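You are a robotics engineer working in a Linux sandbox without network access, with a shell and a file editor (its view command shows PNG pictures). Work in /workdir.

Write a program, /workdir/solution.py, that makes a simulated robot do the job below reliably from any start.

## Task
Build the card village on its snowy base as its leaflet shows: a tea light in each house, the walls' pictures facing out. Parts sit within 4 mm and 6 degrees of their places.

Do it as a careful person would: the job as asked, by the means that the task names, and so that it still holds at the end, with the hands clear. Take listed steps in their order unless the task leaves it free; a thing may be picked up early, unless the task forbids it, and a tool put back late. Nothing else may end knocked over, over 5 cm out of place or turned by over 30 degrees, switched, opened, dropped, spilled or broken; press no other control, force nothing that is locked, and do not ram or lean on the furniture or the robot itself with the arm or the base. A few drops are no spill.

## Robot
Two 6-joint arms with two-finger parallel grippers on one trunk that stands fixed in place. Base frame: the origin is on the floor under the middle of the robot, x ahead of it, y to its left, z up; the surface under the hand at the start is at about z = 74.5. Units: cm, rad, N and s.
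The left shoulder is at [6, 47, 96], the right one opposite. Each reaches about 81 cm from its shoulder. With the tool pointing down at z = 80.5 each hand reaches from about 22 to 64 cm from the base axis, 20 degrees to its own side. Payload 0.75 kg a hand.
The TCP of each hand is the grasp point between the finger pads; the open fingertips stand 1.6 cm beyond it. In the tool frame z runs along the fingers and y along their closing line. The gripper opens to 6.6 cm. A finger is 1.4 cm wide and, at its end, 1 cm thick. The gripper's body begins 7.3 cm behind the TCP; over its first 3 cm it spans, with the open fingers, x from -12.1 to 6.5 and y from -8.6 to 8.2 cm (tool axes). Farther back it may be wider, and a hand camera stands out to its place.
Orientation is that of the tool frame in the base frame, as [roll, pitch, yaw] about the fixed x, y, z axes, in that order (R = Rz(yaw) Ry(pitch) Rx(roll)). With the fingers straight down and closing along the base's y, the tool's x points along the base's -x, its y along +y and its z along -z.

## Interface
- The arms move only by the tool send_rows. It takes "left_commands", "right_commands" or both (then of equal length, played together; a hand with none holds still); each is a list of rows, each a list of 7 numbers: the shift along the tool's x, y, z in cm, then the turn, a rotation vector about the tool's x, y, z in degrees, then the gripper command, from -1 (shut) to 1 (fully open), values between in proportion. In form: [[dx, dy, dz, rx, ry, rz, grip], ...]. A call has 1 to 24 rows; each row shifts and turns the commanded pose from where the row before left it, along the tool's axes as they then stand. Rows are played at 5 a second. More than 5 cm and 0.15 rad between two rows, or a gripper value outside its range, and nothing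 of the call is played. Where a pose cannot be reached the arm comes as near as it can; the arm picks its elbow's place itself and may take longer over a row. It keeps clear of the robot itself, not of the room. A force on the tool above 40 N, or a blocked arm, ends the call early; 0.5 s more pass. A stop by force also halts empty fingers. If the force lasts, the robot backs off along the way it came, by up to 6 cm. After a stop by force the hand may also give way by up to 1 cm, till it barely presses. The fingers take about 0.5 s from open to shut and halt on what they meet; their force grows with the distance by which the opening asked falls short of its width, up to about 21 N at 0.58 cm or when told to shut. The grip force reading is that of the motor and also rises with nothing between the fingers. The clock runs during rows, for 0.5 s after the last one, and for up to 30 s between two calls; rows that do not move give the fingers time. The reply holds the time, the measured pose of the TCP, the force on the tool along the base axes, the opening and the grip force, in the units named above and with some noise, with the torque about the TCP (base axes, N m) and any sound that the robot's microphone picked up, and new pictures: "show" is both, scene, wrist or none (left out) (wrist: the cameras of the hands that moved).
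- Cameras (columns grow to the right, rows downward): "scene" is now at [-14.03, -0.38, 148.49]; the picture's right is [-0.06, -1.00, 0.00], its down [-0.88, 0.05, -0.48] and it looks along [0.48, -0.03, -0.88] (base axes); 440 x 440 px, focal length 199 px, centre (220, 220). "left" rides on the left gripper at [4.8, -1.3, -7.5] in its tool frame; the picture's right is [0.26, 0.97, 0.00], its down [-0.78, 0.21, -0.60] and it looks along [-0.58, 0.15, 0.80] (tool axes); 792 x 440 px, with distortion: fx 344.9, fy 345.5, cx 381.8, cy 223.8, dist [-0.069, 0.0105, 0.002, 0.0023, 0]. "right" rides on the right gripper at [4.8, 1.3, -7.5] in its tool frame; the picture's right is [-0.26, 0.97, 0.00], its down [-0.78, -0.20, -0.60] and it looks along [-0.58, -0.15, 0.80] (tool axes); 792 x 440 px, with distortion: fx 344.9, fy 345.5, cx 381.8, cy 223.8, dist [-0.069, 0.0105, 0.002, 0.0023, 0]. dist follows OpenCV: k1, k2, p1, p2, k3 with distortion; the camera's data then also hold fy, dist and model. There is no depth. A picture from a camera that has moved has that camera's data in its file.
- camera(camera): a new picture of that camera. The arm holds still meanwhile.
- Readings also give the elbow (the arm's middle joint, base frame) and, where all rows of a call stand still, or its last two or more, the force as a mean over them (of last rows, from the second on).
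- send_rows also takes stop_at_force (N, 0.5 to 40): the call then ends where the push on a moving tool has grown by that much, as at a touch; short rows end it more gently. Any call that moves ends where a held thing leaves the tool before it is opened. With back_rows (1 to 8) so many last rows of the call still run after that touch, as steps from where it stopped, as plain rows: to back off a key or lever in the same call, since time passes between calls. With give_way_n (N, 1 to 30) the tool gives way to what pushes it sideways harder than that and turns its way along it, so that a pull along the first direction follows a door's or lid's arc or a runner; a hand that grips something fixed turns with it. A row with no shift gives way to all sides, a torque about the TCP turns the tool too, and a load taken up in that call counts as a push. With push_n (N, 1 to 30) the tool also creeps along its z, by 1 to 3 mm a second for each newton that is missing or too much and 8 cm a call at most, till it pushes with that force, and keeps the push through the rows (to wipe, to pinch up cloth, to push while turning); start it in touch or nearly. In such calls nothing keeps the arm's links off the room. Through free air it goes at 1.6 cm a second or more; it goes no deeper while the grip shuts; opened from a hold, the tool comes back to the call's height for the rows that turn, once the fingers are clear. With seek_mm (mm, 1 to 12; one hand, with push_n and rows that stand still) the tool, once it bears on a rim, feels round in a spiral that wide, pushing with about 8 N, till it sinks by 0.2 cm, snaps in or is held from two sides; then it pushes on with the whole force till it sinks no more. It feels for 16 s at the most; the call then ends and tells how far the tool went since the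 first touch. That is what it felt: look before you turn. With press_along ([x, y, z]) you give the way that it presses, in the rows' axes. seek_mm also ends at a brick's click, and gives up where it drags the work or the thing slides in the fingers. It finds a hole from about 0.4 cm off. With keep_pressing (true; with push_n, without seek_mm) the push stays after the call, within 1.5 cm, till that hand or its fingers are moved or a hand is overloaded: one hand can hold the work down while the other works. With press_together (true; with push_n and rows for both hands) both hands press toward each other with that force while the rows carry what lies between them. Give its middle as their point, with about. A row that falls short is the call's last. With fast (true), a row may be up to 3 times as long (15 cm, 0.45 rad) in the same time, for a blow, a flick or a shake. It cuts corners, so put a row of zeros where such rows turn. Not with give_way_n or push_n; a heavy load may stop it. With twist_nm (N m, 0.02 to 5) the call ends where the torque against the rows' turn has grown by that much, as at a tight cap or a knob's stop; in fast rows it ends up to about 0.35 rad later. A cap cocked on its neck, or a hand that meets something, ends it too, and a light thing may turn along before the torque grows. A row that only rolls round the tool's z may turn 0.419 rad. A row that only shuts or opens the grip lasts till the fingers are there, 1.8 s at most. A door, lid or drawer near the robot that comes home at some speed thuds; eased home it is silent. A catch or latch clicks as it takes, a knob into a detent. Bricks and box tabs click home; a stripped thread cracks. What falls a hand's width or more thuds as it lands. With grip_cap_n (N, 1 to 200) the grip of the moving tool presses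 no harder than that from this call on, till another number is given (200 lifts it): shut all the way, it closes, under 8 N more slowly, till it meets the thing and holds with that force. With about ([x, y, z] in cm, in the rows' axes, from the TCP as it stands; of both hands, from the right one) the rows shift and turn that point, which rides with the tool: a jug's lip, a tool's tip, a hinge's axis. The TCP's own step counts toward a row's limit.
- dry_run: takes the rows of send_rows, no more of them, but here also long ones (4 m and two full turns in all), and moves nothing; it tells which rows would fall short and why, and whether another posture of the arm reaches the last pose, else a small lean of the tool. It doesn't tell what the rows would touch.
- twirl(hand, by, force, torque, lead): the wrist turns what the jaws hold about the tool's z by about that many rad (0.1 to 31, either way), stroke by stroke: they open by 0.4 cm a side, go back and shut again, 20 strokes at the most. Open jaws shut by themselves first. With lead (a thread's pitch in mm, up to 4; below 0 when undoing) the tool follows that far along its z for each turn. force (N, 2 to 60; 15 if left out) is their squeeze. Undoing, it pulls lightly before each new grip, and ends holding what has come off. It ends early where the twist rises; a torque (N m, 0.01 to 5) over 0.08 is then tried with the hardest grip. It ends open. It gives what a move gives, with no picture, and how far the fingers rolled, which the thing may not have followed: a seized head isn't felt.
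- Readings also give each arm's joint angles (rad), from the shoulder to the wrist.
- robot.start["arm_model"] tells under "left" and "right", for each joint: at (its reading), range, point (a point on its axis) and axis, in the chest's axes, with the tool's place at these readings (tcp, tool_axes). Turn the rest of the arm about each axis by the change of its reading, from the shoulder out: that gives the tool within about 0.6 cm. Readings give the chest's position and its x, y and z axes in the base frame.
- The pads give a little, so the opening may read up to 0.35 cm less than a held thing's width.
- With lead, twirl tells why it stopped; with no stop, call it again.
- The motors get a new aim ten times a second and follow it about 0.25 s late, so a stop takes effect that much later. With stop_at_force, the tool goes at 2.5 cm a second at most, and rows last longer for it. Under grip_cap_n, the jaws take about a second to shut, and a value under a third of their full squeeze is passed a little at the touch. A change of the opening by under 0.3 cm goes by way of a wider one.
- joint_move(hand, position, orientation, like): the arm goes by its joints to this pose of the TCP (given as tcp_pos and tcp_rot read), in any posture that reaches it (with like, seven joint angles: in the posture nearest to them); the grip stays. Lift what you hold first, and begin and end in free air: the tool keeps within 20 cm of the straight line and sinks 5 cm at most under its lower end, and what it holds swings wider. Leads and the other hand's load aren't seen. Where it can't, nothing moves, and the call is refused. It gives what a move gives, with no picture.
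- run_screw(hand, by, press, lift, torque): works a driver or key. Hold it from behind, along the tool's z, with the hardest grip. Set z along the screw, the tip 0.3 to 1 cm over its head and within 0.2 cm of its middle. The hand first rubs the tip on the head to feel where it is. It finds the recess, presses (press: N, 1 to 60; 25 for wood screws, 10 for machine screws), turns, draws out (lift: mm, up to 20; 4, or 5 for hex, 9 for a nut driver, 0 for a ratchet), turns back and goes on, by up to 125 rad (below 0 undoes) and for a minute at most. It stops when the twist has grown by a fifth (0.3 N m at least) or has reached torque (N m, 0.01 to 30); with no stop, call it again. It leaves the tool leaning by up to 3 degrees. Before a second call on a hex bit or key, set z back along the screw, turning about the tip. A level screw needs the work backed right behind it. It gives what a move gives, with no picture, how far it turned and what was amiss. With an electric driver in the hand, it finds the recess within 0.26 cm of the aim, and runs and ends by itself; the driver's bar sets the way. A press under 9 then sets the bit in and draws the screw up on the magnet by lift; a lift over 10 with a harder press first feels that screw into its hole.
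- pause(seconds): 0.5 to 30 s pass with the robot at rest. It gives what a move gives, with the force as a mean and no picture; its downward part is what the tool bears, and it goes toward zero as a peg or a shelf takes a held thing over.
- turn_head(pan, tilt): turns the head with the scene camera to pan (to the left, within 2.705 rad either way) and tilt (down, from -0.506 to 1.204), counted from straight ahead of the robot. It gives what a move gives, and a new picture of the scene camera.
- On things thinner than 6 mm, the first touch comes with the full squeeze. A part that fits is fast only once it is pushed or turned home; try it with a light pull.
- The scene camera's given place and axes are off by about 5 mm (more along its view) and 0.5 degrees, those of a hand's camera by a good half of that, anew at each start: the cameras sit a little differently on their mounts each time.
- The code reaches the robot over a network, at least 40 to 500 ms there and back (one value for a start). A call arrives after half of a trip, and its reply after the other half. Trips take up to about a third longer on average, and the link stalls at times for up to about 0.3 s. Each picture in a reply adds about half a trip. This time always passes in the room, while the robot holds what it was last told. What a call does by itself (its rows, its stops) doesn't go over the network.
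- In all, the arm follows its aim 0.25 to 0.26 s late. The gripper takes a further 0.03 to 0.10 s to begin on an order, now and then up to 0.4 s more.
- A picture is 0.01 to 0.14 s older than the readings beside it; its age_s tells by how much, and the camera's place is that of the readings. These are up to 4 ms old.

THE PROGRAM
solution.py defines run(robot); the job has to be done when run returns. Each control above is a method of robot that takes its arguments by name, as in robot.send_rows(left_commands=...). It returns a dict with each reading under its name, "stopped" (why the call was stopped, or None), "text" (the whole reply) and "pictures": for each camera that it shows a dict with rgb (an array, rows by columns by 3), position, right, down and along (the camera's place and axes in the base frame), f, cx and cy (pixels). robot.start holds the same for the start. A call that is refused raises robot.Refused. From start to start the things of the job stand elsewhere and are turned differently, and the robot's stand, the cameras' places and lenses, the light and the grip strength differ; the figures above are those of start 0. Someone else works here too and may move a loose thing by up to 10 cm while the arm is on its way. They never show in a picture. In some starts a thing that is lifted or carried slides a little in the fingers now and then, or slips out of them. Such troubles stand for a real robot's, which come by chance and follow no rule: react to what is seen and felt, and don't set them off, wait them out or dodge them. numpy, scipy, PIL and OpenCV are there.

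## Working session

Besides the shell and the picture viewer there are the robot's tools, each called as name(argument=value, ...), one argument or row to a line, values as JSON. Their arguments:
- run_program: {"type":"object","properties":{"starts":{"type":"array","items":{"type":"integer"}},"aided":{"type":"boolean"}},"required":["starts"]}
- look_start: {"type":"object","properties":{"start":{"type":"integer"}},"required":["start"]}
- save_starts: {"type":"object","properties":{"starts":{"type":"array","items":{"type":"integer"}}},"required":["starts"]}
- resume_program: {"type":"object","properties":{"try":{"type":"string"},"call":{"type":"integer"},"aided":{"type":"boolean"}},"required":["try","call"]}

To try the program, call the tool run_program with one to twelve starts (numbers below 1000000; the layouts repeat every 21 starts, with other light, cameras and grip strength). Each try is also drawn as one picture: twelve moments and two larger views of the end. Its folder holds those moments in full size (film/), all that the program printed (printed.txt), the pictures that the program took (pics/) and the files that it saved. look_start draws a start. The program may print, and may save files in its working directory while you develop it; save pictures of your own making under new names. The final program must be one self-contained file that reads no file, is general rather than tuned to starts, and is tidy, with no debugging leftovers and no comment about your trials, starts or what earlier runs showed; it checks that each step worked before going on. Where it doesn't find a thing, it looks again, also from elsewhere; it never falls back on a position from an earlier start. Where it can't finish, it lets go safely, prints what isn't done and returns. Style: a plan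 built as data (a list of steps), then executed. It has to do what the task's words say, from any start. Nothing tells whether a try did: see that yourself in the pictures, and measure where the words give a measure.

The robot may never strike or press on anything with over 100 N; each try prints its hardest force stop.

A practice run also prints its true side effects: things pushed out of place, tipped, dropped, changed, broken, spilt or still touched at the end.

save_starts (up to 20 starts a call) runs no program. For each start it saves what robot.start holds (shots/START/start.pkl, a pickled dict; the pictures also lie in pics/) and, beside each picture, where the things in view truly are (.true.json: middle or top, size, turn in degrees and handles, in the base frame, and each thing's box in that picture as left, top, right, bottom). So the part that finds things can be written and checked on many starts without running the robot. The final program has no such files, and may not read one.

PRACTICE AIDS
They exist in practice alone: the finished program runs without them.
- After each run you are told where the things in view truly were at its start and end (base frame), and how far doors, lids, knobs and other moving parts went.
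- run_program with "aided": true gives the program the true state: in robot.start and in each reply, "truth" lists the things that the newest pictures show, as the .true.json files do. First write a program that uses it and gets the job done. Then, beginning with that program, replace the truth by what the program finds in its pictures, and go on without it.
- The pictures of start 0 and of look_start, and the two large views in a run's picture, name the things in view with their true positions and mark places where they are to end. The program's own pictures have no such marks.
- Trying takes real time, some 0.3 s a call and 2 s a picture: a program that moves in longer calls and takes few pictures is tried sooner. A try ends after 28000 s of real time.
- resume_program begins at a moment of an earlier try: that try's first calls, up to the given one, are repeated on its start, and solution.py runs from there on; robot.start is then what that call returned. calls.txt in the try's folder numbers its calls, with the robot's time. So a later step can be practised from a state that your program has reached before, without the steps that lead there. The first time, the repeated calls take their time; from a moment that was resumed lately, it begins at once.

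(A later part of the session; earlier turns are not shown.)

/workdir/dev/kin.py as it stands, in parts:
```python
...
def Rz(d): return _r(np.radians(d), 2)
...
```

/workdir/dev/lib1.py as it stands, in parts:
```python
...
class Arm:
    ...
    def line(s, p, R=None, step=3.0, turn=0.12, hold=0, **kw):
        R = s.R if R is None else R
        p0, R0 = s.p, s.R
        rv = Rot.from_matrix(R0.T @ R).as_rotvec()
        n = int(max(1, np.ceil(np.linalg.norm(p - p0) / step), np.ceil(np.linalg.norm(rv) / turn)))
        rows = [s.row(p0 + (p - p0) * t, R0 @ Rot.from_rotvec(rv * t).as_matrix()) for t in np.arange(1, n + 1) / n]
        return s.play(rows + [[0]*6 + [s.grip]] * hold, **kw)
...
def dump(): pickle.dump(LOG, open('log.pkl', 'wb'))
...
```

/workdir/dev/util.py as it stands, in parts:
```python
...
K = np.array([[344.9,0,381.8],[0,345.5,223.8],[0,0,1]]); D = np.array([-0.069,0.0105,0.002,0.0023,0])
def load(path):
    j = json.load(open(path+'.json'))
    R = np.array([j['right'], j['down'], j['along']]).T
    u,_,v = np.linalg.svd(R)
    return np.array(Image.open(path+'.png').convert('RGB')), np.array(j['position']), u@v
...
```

View /workdir/tmp/a.png

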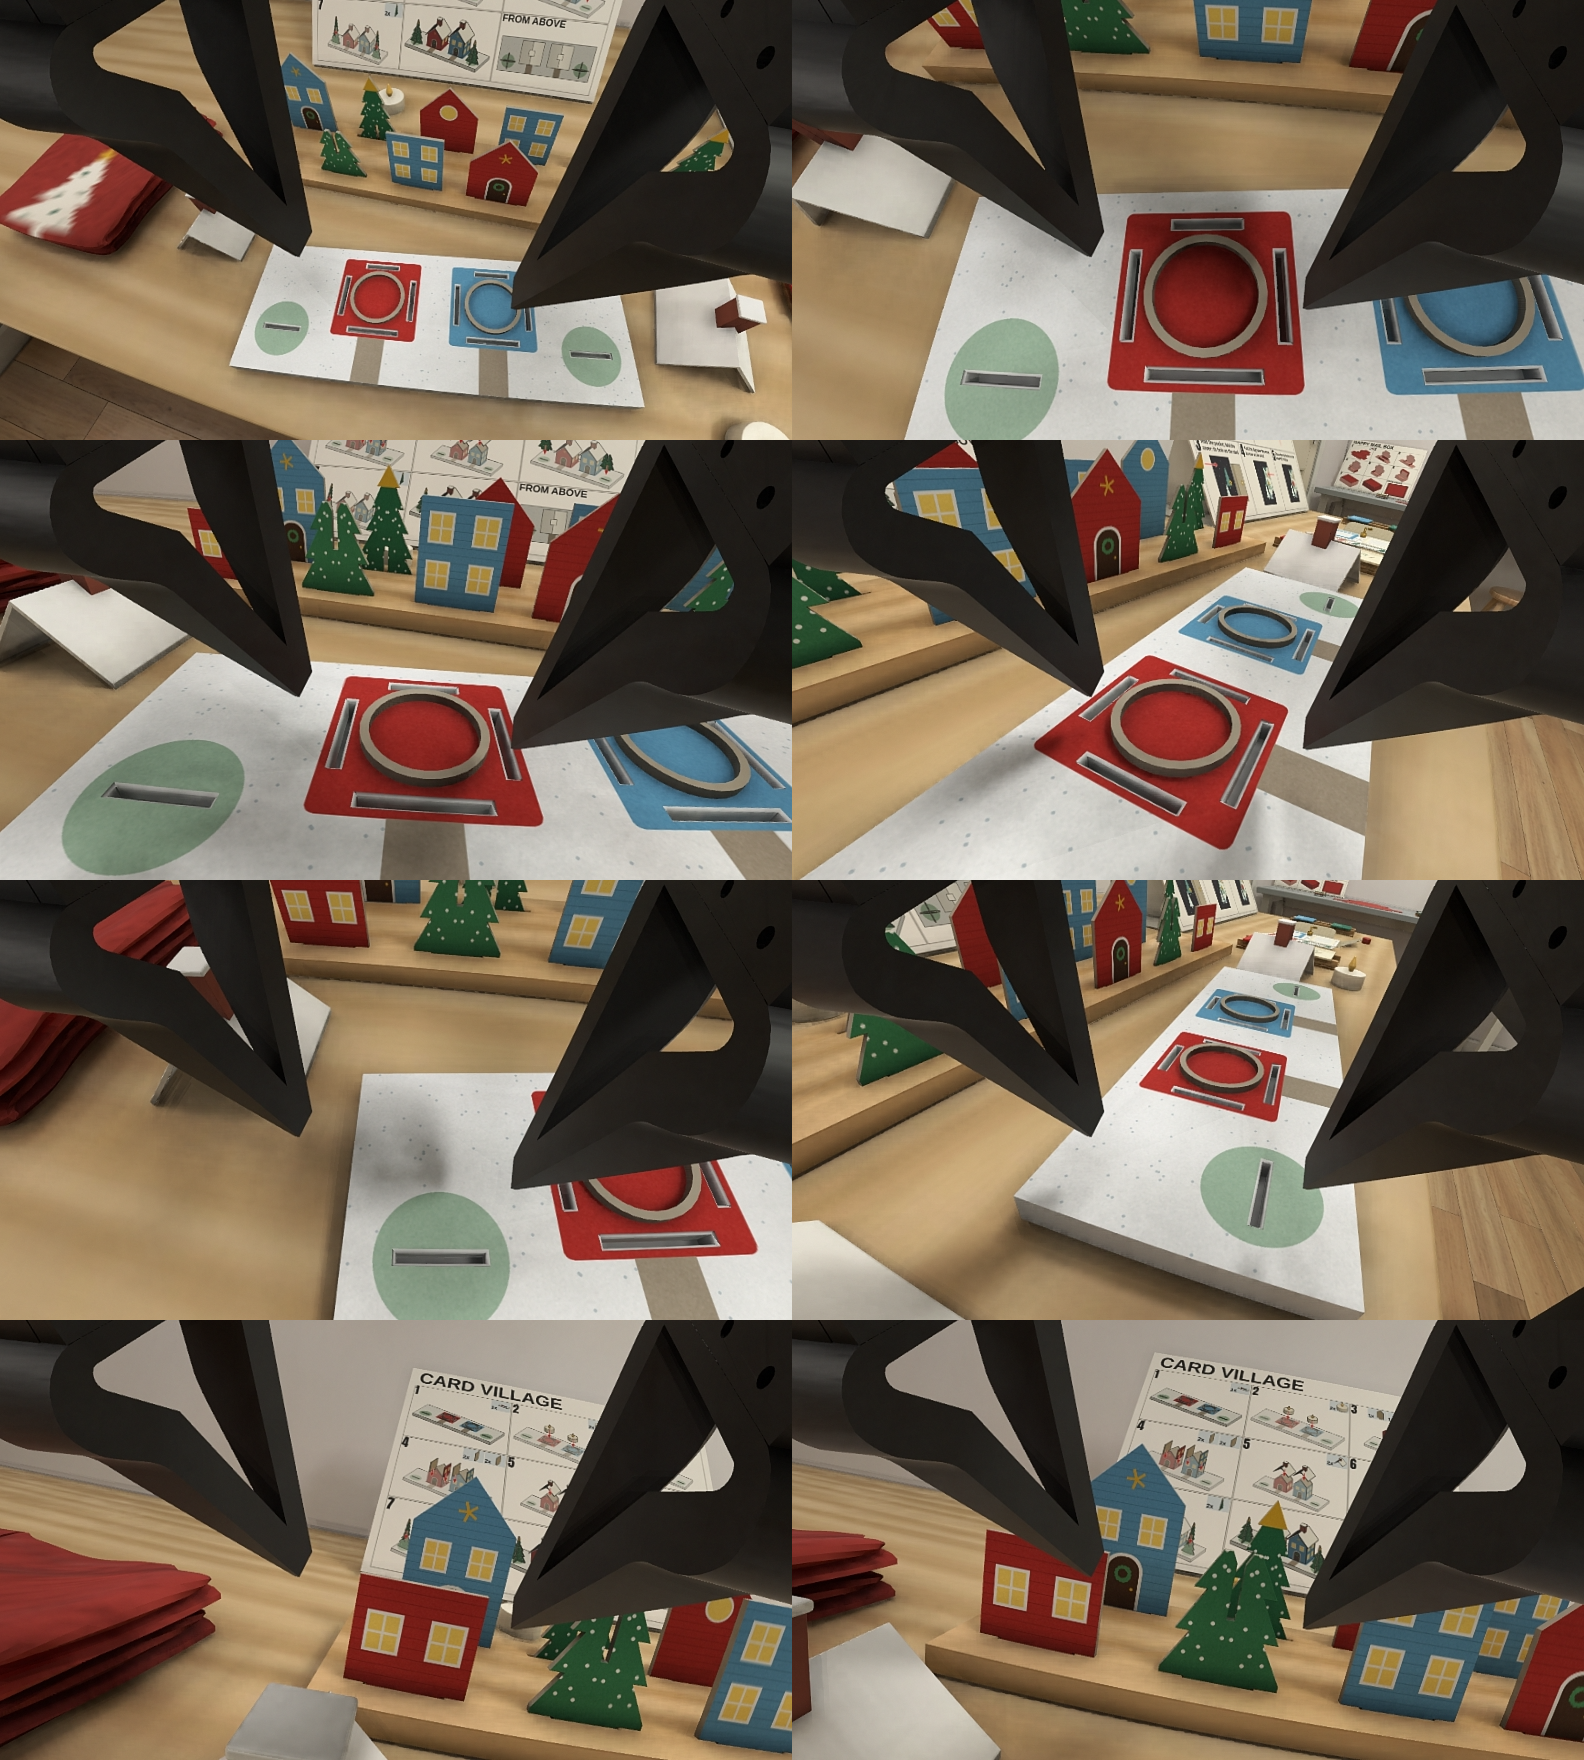

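View /workdir/tmp/b.png

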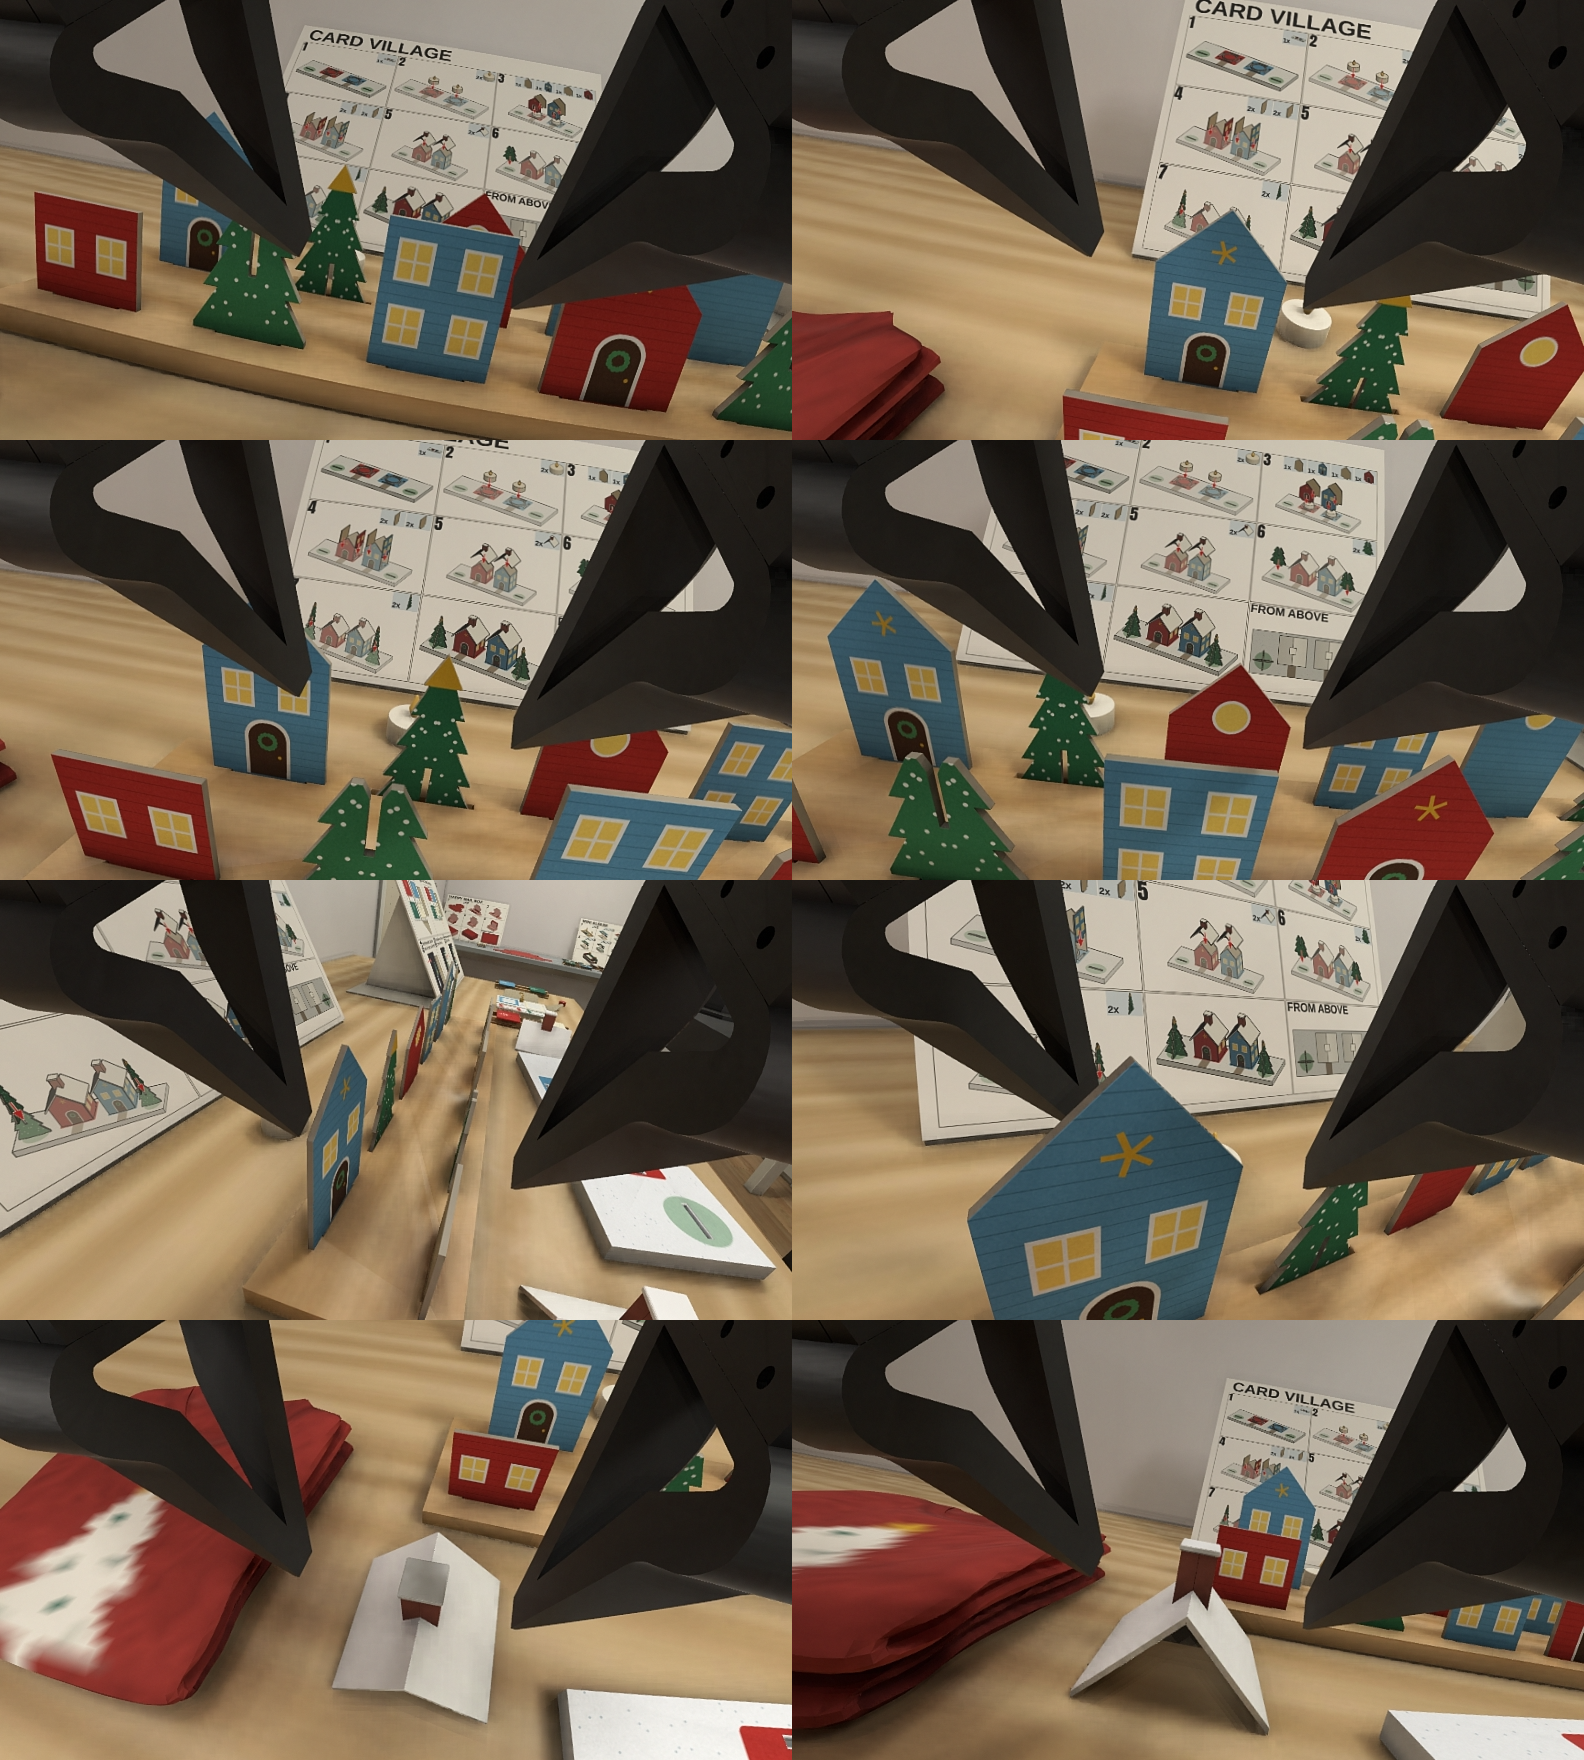

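View /workdir/tmp/c.png

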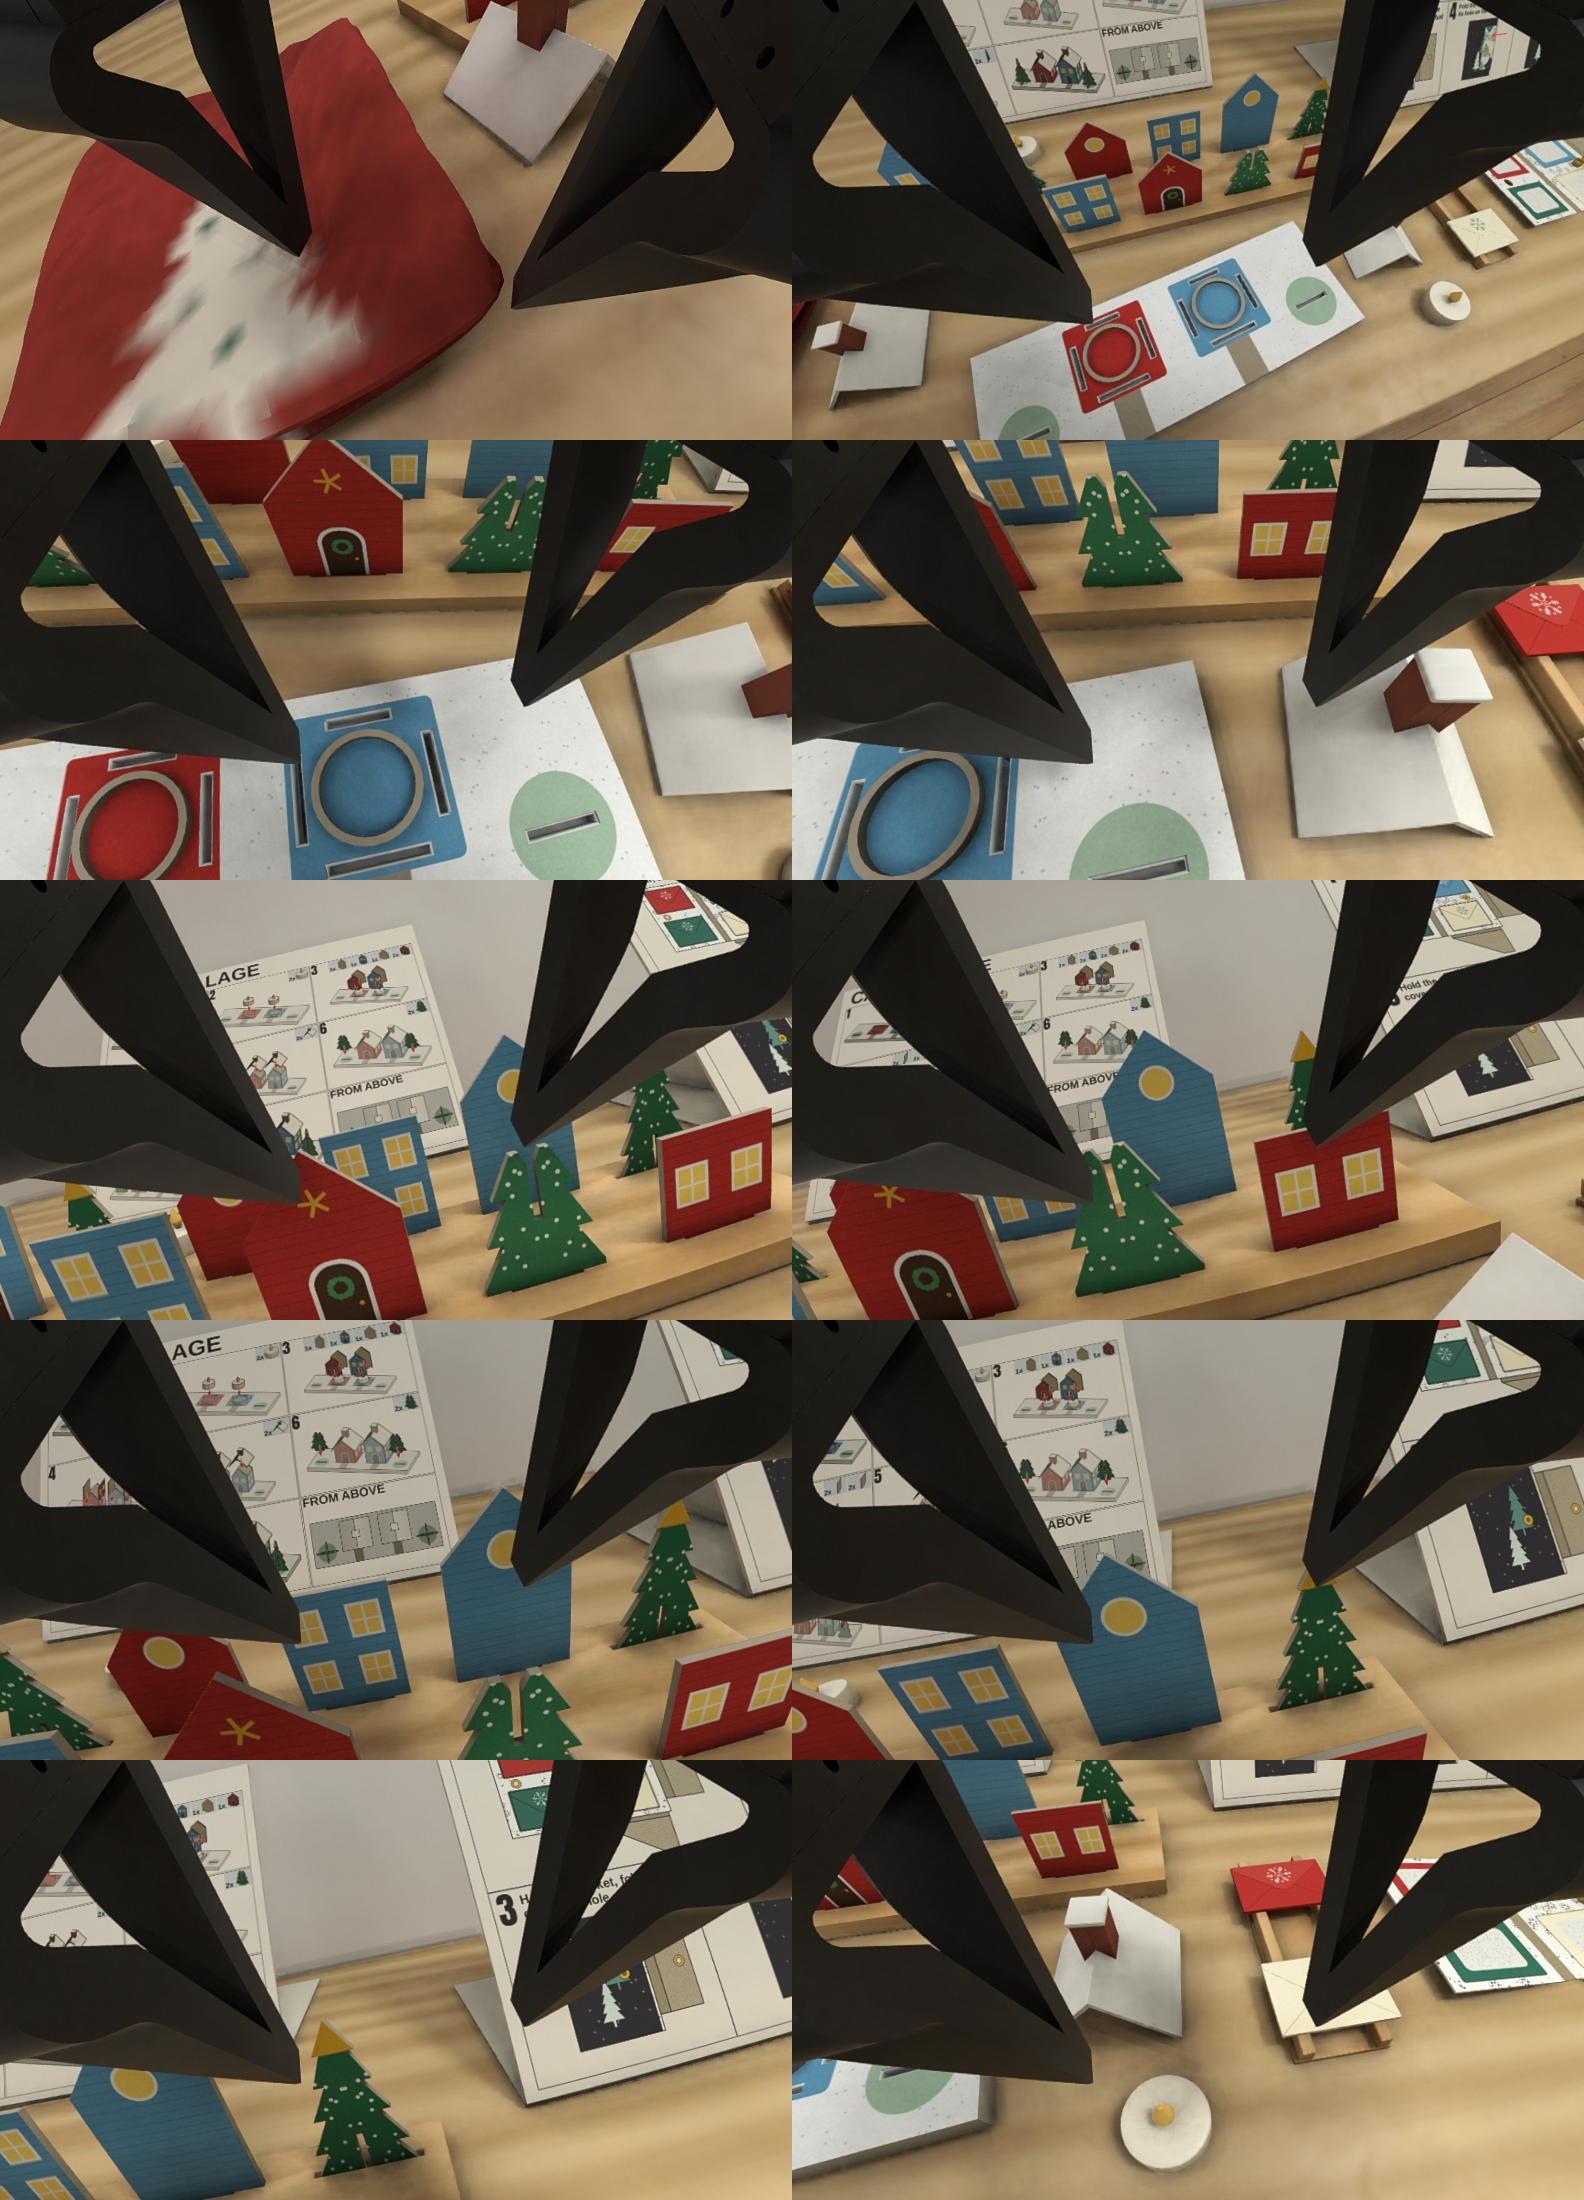

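```bash
cd /workdir; cat >> dev/util.py <<'EOF'
def project(p, R, X):
    c = (np.asarray(X,float)-p) @ R
    x = c[...,:2]/c[...,2:3]
    r2 = (x**2).sum(-1); a,b = x[...,0], x[...,1]
    k = 1+D[0]*r2+D[1]*r2*r2
    u = a*k+2*D[2]*a*b+D[3]*(r2+2*a*a); v = b*k+D[2]*(r2+2*b*b)+2*D[3]*a*b
    return np.stack([u*K[0,0]+K[0,2], v*K[1,1]+K[1,2]],-1)
def pnp(X, uv):
    ok, r, t = cv2.solvePnP(np.array(X,float), np.array(uv,float), K, D, flags=cv2.SOLVEPNP_SQPNP)
    r, t = cv2.solvePnPRefineLM(np.array(X,float), np.array(uv,float), K, D, r, t)
    R = cv2.Rodrigues(r)[0].T
    return (-R@t).ravel(), R
def rectify(img, p, R, o, eu, ev, ur, vr, ppc):
    U,V = np.meshgrid(np.arange(ur[0],ur[1],1/ppc), np.arange(vr[1],vr[0],-1/ppc))
    X = np.array(o,float)+U[...,None]*np.array(eu,float)+V[...,None]*np.array(ev,float)
    m = project(p,R,X).astype(np.float32)
    return cv2.remap(img, m[...,0], m[...,1], cv2.INTER_CUBIC)
def grid(im, ur, vr, ppc, step=1.0, col=(0,0,0)):
    im=im.copy(); ov=im.copy()
    for u in np.arange(np.ceil(ur[0]/step)*step,ur[1],step):
        x=int(round((u-ur[0])*ppc)); cv2.line(ov,(x,0),(x,im.shape[0]),col,1); cv2.putText(im,f'{u:g}',(x+2,12),0,0.4,(255,0,255),1); cv2.putText(ov,f'{u:g}',(x+2,12),0,0.4,(255,0,255),1)
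    for v in np.arange(np.ceil(vr[0]/step)*step,vr[1],step):
        y=int(round((vr[1]-v)*ppc)); cv2.line(ov,(0,y),(im.shape[1],y),col,1); cv2.putText(im,f'{v:g}',(2,y-2),0,0.4,(255,0,255),1); cv2.putText(ov,f'{v:g}',(2,y-2),0,0.4,(255,0,255),1)
    return cv2.addWeighted(im,0.7,ov,0.3,0)
def save(im, name='tmp/a.png'): Image.fromarray(np.ascontiguousarray(im)).save(name)
EOF
python3 -c "
import sys; sys.path.insert(0,'dev')
from util import *
f=lambda x,y:(791-x,439-y)
im,p,R=load('runs/005_start0/pics/002_left')
im2,p2,R2=load('runs/005_start0/pics/032_right')
# zoom of the corners
out=[]
for c in [(230,366),(643,407),(272,244)]:
    x,y=f(*c); out.append(cv2.resize(im[y-15:y+16,x-15:x+16],None,fx=10,fy=10,interpolation=cv2.INTER_NEAREST)); print(x,y)
for c in [(1364-792,317),(1293-792,221),(970-792,358)]:
    x,y=f(*c); out.append(cv2.resize(im2[y-15:y+16,x-15:x+16],None,fx=10,fy=10,interpolation=cv2.INTER_NEAREST)); print(x,y)
from kin import *
B=Rz(-81); o=np.array([36.4,-2.8,75.9])
a=rectify(im,p,R,o,B[:,0],B[:,1],(-19,19),(-9,9),30); b=rectify(im2,p2,R2,o,B[:,0],B[:,1],(-19,19),(-9,9),30)
save(np.vstack([grid(a,(-19,19),(-9,9),30),grid(b,(-19,19),(-9,9),30)]))
"
```

```text
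561 73
148 32
519 195
219 122
290 218
613 81
```

View /workdir/tmp/a.png

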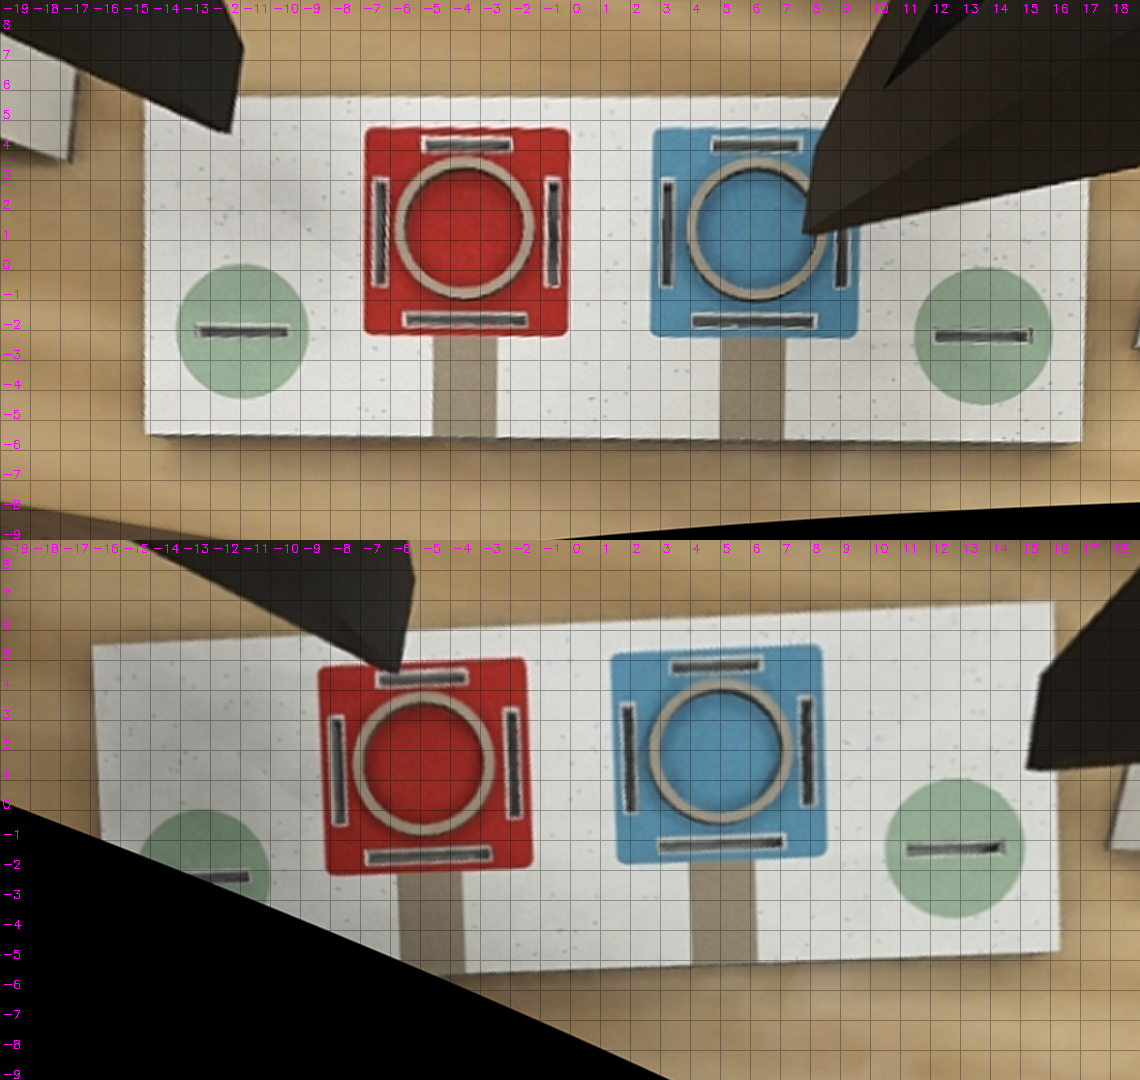

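```bash
cd /workdir; cat > dev/meas.py <<'EOF'
import sys; sys.path.insert(0,'dev')
from util import *
from kin import *
from scipy.optimize import least_squares
def seg(a,b,n,z=0,m=0.08):
    t=np.linspace(m,1-m,n)[:,None]; a=np.array(a,float); b=np.array(b,float)
    P=a+(b-a)*t; T=np.tile((b-a)/np.linalg.norm(b-a),(n,1))
    return np.c_[P,np.full(n,z)], np.c_[T,np.zeros(n)]
def rect(c,h,n,z=0,m=0.08):
    C=[(c[0]-h[0],c[1]-h[1]),(c[0]+h[0],c[1]-h[1]),(c[0]+h[0],c[1]+h[1]),(c[0]-h[0],c[1]+h[1])]
    S=[seg(C[i],C[(i+1)%4],n[i%2],z,m) for i in range(4)]
    return np.vstack([s[0] for s in S]), np.vstack([s[1] for s in S])
def circ(c,r,n,z=0):
    a=np.arange(n)*2*np.pi/n
    return np.c_[c[0]+r*np.cos(a),c[1]+r*np.sin(a),np.full(n,z)], np.c_[-np.sin(a),np.cos(a),0*a]
RED=(165,40,35);BLUE=(80,140,175);WHITE=(215,215,212);WOOD=(175,140,90);GRN=(140,170,140);PATH=(150,135,112);RING=(175,160,135);CH=(200,200,200)
par=dict(hu=5,hv=1.2,ph=3.5,fu=12.6,fv=-2.2,fr=2.25,pw=1.1,so=2.95,sw=0.28,dl=2.15,gl=1.55,wl=1.85,fl=1.65,ro=2.35,ri=2.0,rh=0.4,so2=2.95,ph2=3.5)
def model(q):
    E=[]
    def add(PT,a,b): E.append((PT[0],PT[1],np.tile(a,(len(PT[0]),1)),np.tile(b,(len(PT[0]),1))))
    add(rect((0,0),(16,5.75),(60,22),m=0.02),WHITE,WOOD)
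    for g,col in ((-1,RED),(1,BLUE)):
        c=np.array([g*q['hu'],q['hv']])
        add(rect(c,(q['ph'],q['ph2']),(20,20)),col,WHITE)
        add(circ((g*q['fu'],q['fv']),q['fr'],40),GRN,WHITE)
        add(seg((c[0]-q['pw'],-2.5),(c[0]-q['pw'],-5.6),8),PATH,WHITE); add(seg((c[0]+q['pw'],-5.6),(c[0]+q['pw'],-2.5),8),PATH,WHITE)
        add(rect(c+[0,-q['so']],(q['dl'],q['sw']),(12,2),m=0.2),CH,col)
        add(rect(c+[0,q['so']],(q['gl'],q['sw']),(10,2),m=0.2),CH,col)
        for h in (-1,1): add(rect(c+[h*q['so2'],0],(q['sw'],q['wl']),(2,12),m=0.2),CH,col)
        add(rect((g*q['fu'],q['fv']),(q['fl'],q['sw']),(10,2),m=0.2),CH,GRN)
        add(circ(c,q['ro'],40,q['rh']),RING,(40,40,40) )
        P,T=circ(c,q['ri'],40,q['rh']); add((P,-T),RING,(40,40,40))
    return [np.vstack(x) for x in zip(*E)]
def find(im,p,R,P,T,A,B,rng):
    uv=project(p,R,P); Nin=np.cross([0,0,1],T)
    t=project(p,R,P+0.01*T)-uv; n=np.c_[t[:,1],-t[:,0]]; n/=np.linalg.norm(n,axis=1)[:,None]
    n*=np.sign(((project(p,R,P+0.01*Nin)-uv)*n).sum(1))[:,None]
    s=np.arange(-rng-1,rng+1.01,0.5)
    M=(uv[:,None]+s[None,:,None]*n[:,None]).astype(np.float32)
    prof=cv2.remap(cv2.GaussianBlur(im.astype(np.float32),(0,0),0.6),M[...,0],M[...,1],cv2.INTER_LINEAR)
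    d=(A-B).astype(float); d/=np.linalg.norm(d,axis=1)[:,None]
    g=((prof[:,2:]-prof[:,:-2])*d[:,None]).sum(-1)
    k=np.clip(g.argmax(1),1,g.shape[1]-2); i=np.arange(len(k))
    a,b,c=g[i,k-1],g[i,k],g[i,k+1]
    off=s[k+1]+0.5*0.5*(a-c)/np.minimum(a-2*b+c,-1e-6)
    good=(b>6)&(b>=a)&(b>=c)&(prof.max(-1).min(1)>45)&(((P-p)@R)[:,2]>2)&(uv[:,0]>3)&(uv[:,0]<788)&(uv[:,1]>3)&(uv[:,1]<436)
    return uv+off[:,None]*n, n, good
def upd(p,R,x): return p+x[:3], Rot.from_rotvec(x[3:]).as_matrix()@R
if __name__=='__main__':
    Bm=Rz(-81); o=np.array([36.4,-2.8,75.9])
    names=['002_left','003_left','005_left','006_left','007_left','009_left','032_right','034_right','035_right']
    V=[]
    M=model(par)
    for nme in names:
        im,p,R=load('runs/005_start0/pics/'+nme); p=Bm.T@(p-o); R=Bm.T@R; p0,R0=p,R
        # coarse: shift search on colour
        best=None
        for dx in np.arange(-1.6,1.7,0.4):
            for dy in np.arange(-1.6,1.7,0.4):
                uv,n,g=find(im,p0+[dx,dy,0],R0,*M,4)
                if best is None or g.sum()>best[0]: best=(g.sum(),p0+[dx,dy,0])
        p=best[1]
        for rng in (14,10,8,6,4,3,2,2):
            uv,n,g=find(im,p,R,*M,rng)
            r=least_squares(lambda x:((project(*upd(p,R,x),M[0][g])-uv[g])*n[g]).sum(1),np.zeros(6),loss='cauchy',f_scale=rng/4)
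            p,R=upd(p,R,r.x)
        print(nme,g.sum(),np.median(abs(r.fun)),p-p0,np.degrees(Rot.from_matrix(R@R0.T).as_rotvec()))
        V.append([im,p,R])
    keys=list(par)
    for it in range(4):
        M=model(par); O=[find(im,p,R,*M,2) for im,p,R in V]
        def f(x):
            P=model(dict(zip(keys,x)))[0]; out=[]
            for i,((im,p,R),(uv,n,g)) in enumerate(zip(V,O)):
                out.append(((project(*upd(p,R,x[len(keys)+6*i:][:6]),P[g])-uv[g])*n[g]).sum(1))
            return np.concatenate(out)
        r=least_squares(f,np.r_[[par[k] for k in keys],np.zeros(6*len(V))],loss='cauchy',f_scale=0.4,max_nfev=15)
        par=dict(zip(keys,r.x))
        for i,v in enumerate(V): v[1:]=upd(v[1],v[2],r.x[len(keys)+6*i:][:6])
        print(np.median(abs(r.fun)),{k:round(float(v),3) for k,v in par.items()})
    import pickle; pickle.dump(dict(zip(names,[v[1:] for v in V])),open('tmp/poses005.pkl','wb'))
    ur,vr=(-15.5,-0.5),(-4.5,5.5)
    save(np.vstack([grid(rectify(*V[i],(0,0,0),(1,0,0),(0,1,0),ur,vr,80),ur,vr,80,0.5) for i in (1,2)]))
EOF
python3 dev/meas.py
```

```text
002_left 765 0.3818582648642026 [-0.82   0.762  1.081] [-2.19   0.855  0.647]
003_left 447 0.3478114494848559 [-0.325  0.366  0.917] [-1.785  0.591  0.683]
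005_left 462 0.3226738463075677 [-0.367  0.298  0.379] [-0.958  0.765  1.516]
006_left 635 0.37387451068773636 [-0.741  0.164  0.353] [-1.831  0.965  0.755]
007_left 217 0.3839120192199595 [-0.205 -0.039  0.401] [-0.827  1.043  1.179]
009_left 733 0.2549153517175933 [-0.74   0.127  0.387] [-2.095  0.779  0.8  ]
032_right 728 0.37162737157118153 [0.457 0.977 0.844] [-2.863  1.578 -1.85 ]
034_right 450 0.3210728218184088 [0.441 0.28  0.354] [-0.903  2.345 -2.417]
035_right 169 0.23103329709270556 [0.128 0.347 0.065] [-0.707  1.882 -3.044]
0.1455385331599794 {'hu': 4.908, 'hv': 1.202, 'ph': 3.511, 'fu': 12.605, 'fv': -2.209, 'fr': 2.304, 'pw': 1.106, 'so': 2.954, 'sw': 0.285, 'dl': 2.156, 'gl': 1.568, 'wl': 1.865, 'fl': 1.606, 'ro': 2.348, 'ri': 2.02, 'rh': 0.402, 'so2': 2.952, 'ph2': 3.51}
0.13921807481296877 {'hu': 4.903, 'hv': 1.201, 'ph': 3.508, 'fu': 12.604, 'fv': -2.208, 'fr': 2.307, 'pw': 1.106, 'so': 2.954, 'sw': 0.286, 'dl': 2.155, 'gl': 1.569, 'wl': 1.866, 'fl': 1.598, 'ro': 2.347, 'ri': 2.02, 'rh': 0.404, 'so2': 2.952, 'ph2': 3.51}
0.13712365291725126 {'hu': 4.903, 'hv': 1.201, 'ph': 3.509, 'fu': 12.603, 'fv': -2.208, 'fr': 2.306, 'pw': 1.105, 'so': 2.954, 'sw': 0.286, 'dl': 2.155, 'gl': 1.569, 'wl': 1.866, 'fl': 1.596, 'ro': 2.347, 'ri': 2.02, 'rh': 0.404, 'so2': 2.952, 'ph2': 3.51}
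0.13630559007745097 {'hu': 4.904, 'hv': 1.201, 'ph': 3.509, 'fu': 12.604, 'fv': -2.208, 'fr': 2.307, 'pw': 1.105, 'so': 2.954, 'sw': 0.286, 'dl': 2.155, 'gl': 1.569, 'wl': 1.866, 'fl': 1.593, 'ro': 2.347, 'ri': 2.02, 'rh': 0.404, 'so2': 2.952, 'ph2': 3.51}
```

View /workdir/tmp/a.png

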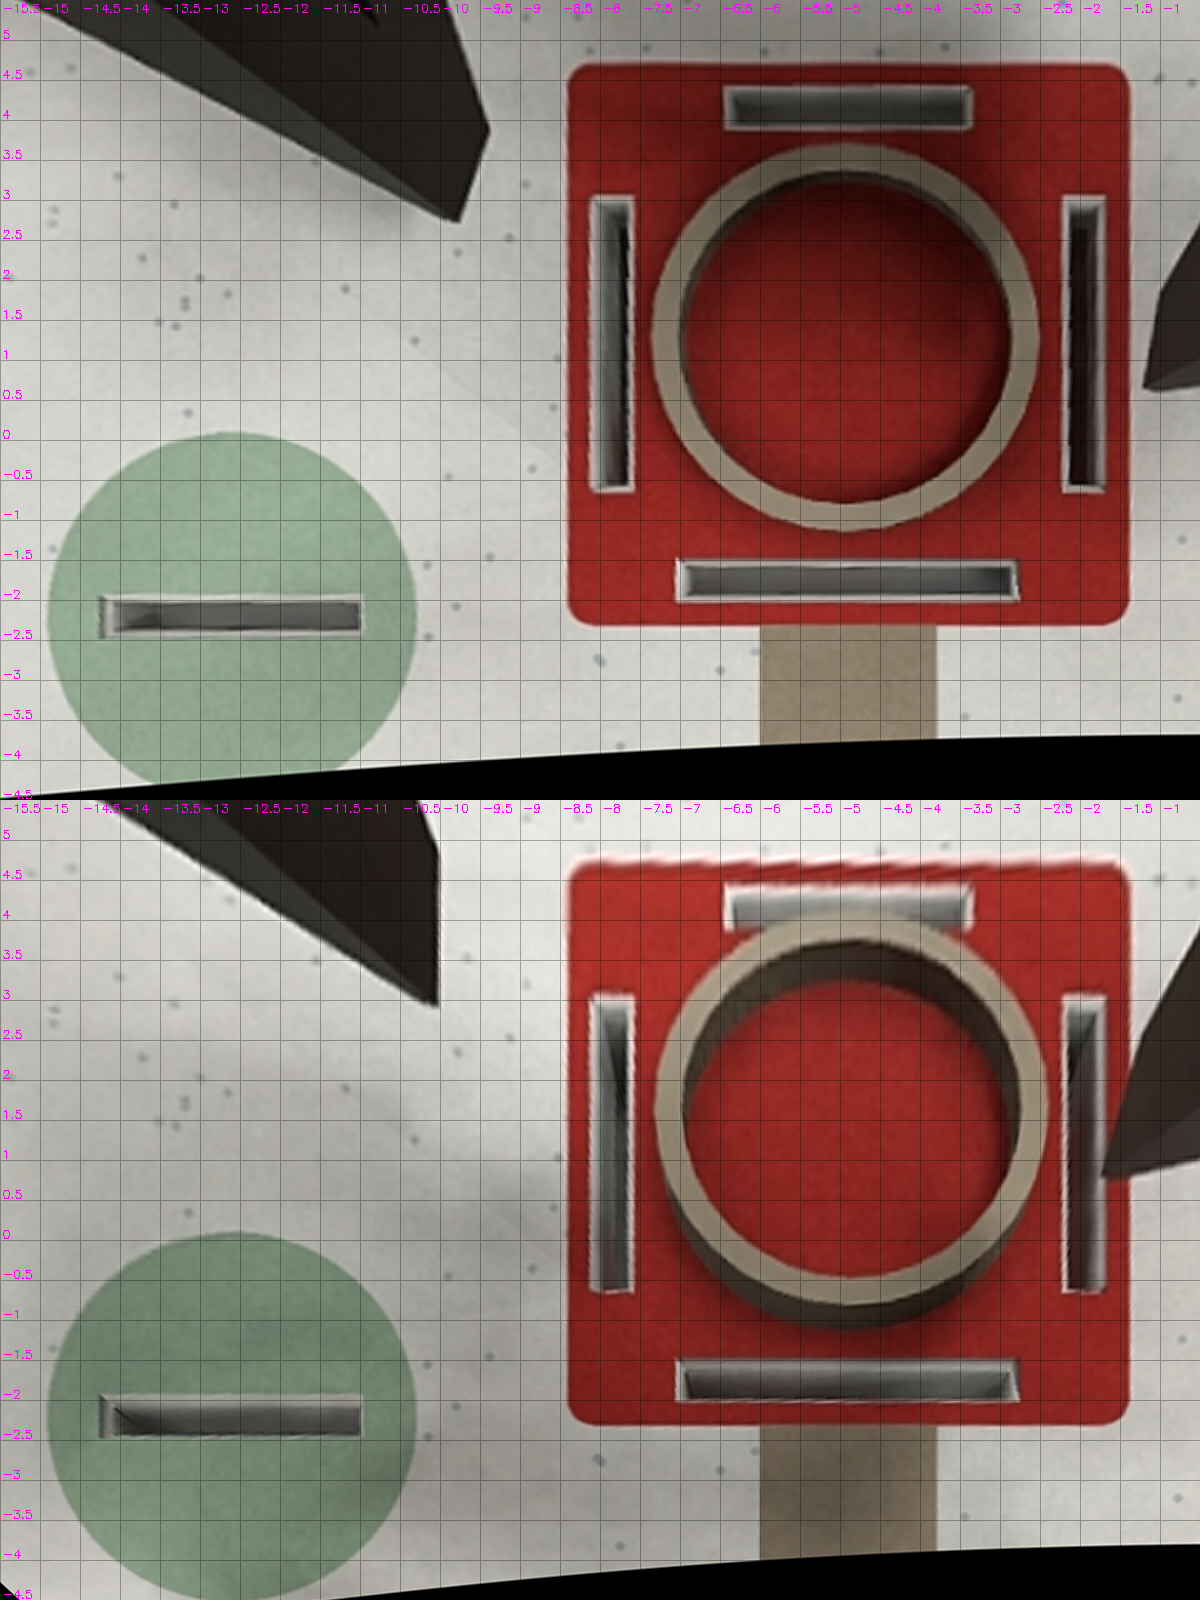

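```bash
cd /workdir; cat > dev/meas2.py <<'EOF'
from meas import *
import pickle
# rack frame: u = -y (to the right), v = +x (away), z from the rack top
RO=np.array([53.0,-3.15,75.9]); RB=Rz(-90)
front=['rw','sf','bw','rd','sf','rw']; back=['bd','tf','rg','bw','bg','tf']
seats=[(k,-22.05+8.4*i,-3.1) for i,k in enumerate(front)]+[(k,-19.95+8.4*i,3.1) for i,k in enumerate(back)]
def outline(k):
    h=5. if k[0]=='r' else 7.
    if k[1]=='w': return [(-2.75,0),(2.75,0),(2.75,h),(-2.75,h)]
    if k[1] in 'dg': return [(-3.1,0),(3.1,0),(3.1,h),(0,h+3.2),(-3.1,h)]
def rackmodel():
    E=[]
    for k,u,v in seats:
        o=outline(k)
        if o is None: continue
        for i in range(len(o)):
            P,T=seg(o[i],o[(i+1)%len(o)],14)
            E.append((np.c_[P[:,0]+u,np.full(14,v-0.15),P[:,1]],T[:,[0,2,1]],np.tile(RED if k[0]=='r' else BLUE,(14,1))*0.7,np.tile((150,130,100),(14,1))))
    return [np.vstack(x) for x in zip(*E)]
def find2(im,p,R,P,T,A,B,rng):
    Q=np.array([[1,0,0],[0,0,1],[0,-1,0.]])
    return find(im,Q@p,Q@R,P@Q.T,T@Q.T,A,B,rng)
if __name__=='__main__':
    M=rackmodel(); out={}
    for nme in ['013_left','015_left','017_left','018_left','020_left','038_right','039_right','042_right','043_right','034_right','035_right','005_left']:
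        im,p,R=load('runs/005_start0/pics/'+nme); p=RB.T@(p-RO); R=RB.T@R; p0,R0=p,R
        best=None
        for dx in np.arange(-1.5,1.6,0.25):
            for dz in np.arange(-1.5,1.6,0.25):
                uv,n,g=find2(im,p0+[dx,0,dz],R0,*M,3)
                if best is None or g.sum()>best[0]: best=(g.sum(),p0+[dx,0,dz])
        p=best[1]
        for rng in (10,8,6,4,3,2,2):
            uv,n,g=find2(im,p,R,*M,rng)
            r=least_squares(lambda x:((project(*upd(p,R,x),M[0][g])-uv[g])*n[g]).sum(1),np.zeros(6),loss='cauchy',f_scale=rng/4)
            p,R=upd(p,R,r.x)
        print(nme,g.sum(),np.median(abs(r.fun)),p-p0,np.degrees(Rot.from_matrix(R@R0.T).as_rotvec()))
        out[nme]=(p,R)
    pickle.dump(out,open('tmp/rack005.pkl','wb'))
    def card(nme,i,H=10.6):
        im=load('runs/005_start0/pics/'+nme)[0]; k,u,v=seats[i]; ur,vr=(-3.5,3.5),(-0.5,H)
        im=np.clip(im*1.5,0,255).astype(np.uint8)
        return grid(rectify(im,*out[nme],(u,v-0.15,0),(1,0,0),(0,0,1),ur,vr,70),ur,vr,70,0.5,(255,255,255))
    save(np.vstack([np.hstack([card('017_left',6),card('043_right',10),card('018_left',7),card('020_left',8)]),np.hstack([card('039_right',5,8.6),card('015_left',2,8.6),card('034_right',3,8.6),card('039_right',4,8.6)])]))
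EOF
cd /workdir; PYTHONPATH=dev python3 dev/meas2.py
```

```text
Traceback (most recent call last):
  File "/workdir/dev/meas2.py", line 1, in <module>
    from meas import *
  File "/workdir/dev/meas.py", line 2, in <module>
    from util import *
  File "/workdir/dev/util.py", line 1, in <module>
    import json, numpy as np, cv2
ModuleNotFoundError: No module named 'cv2'
```

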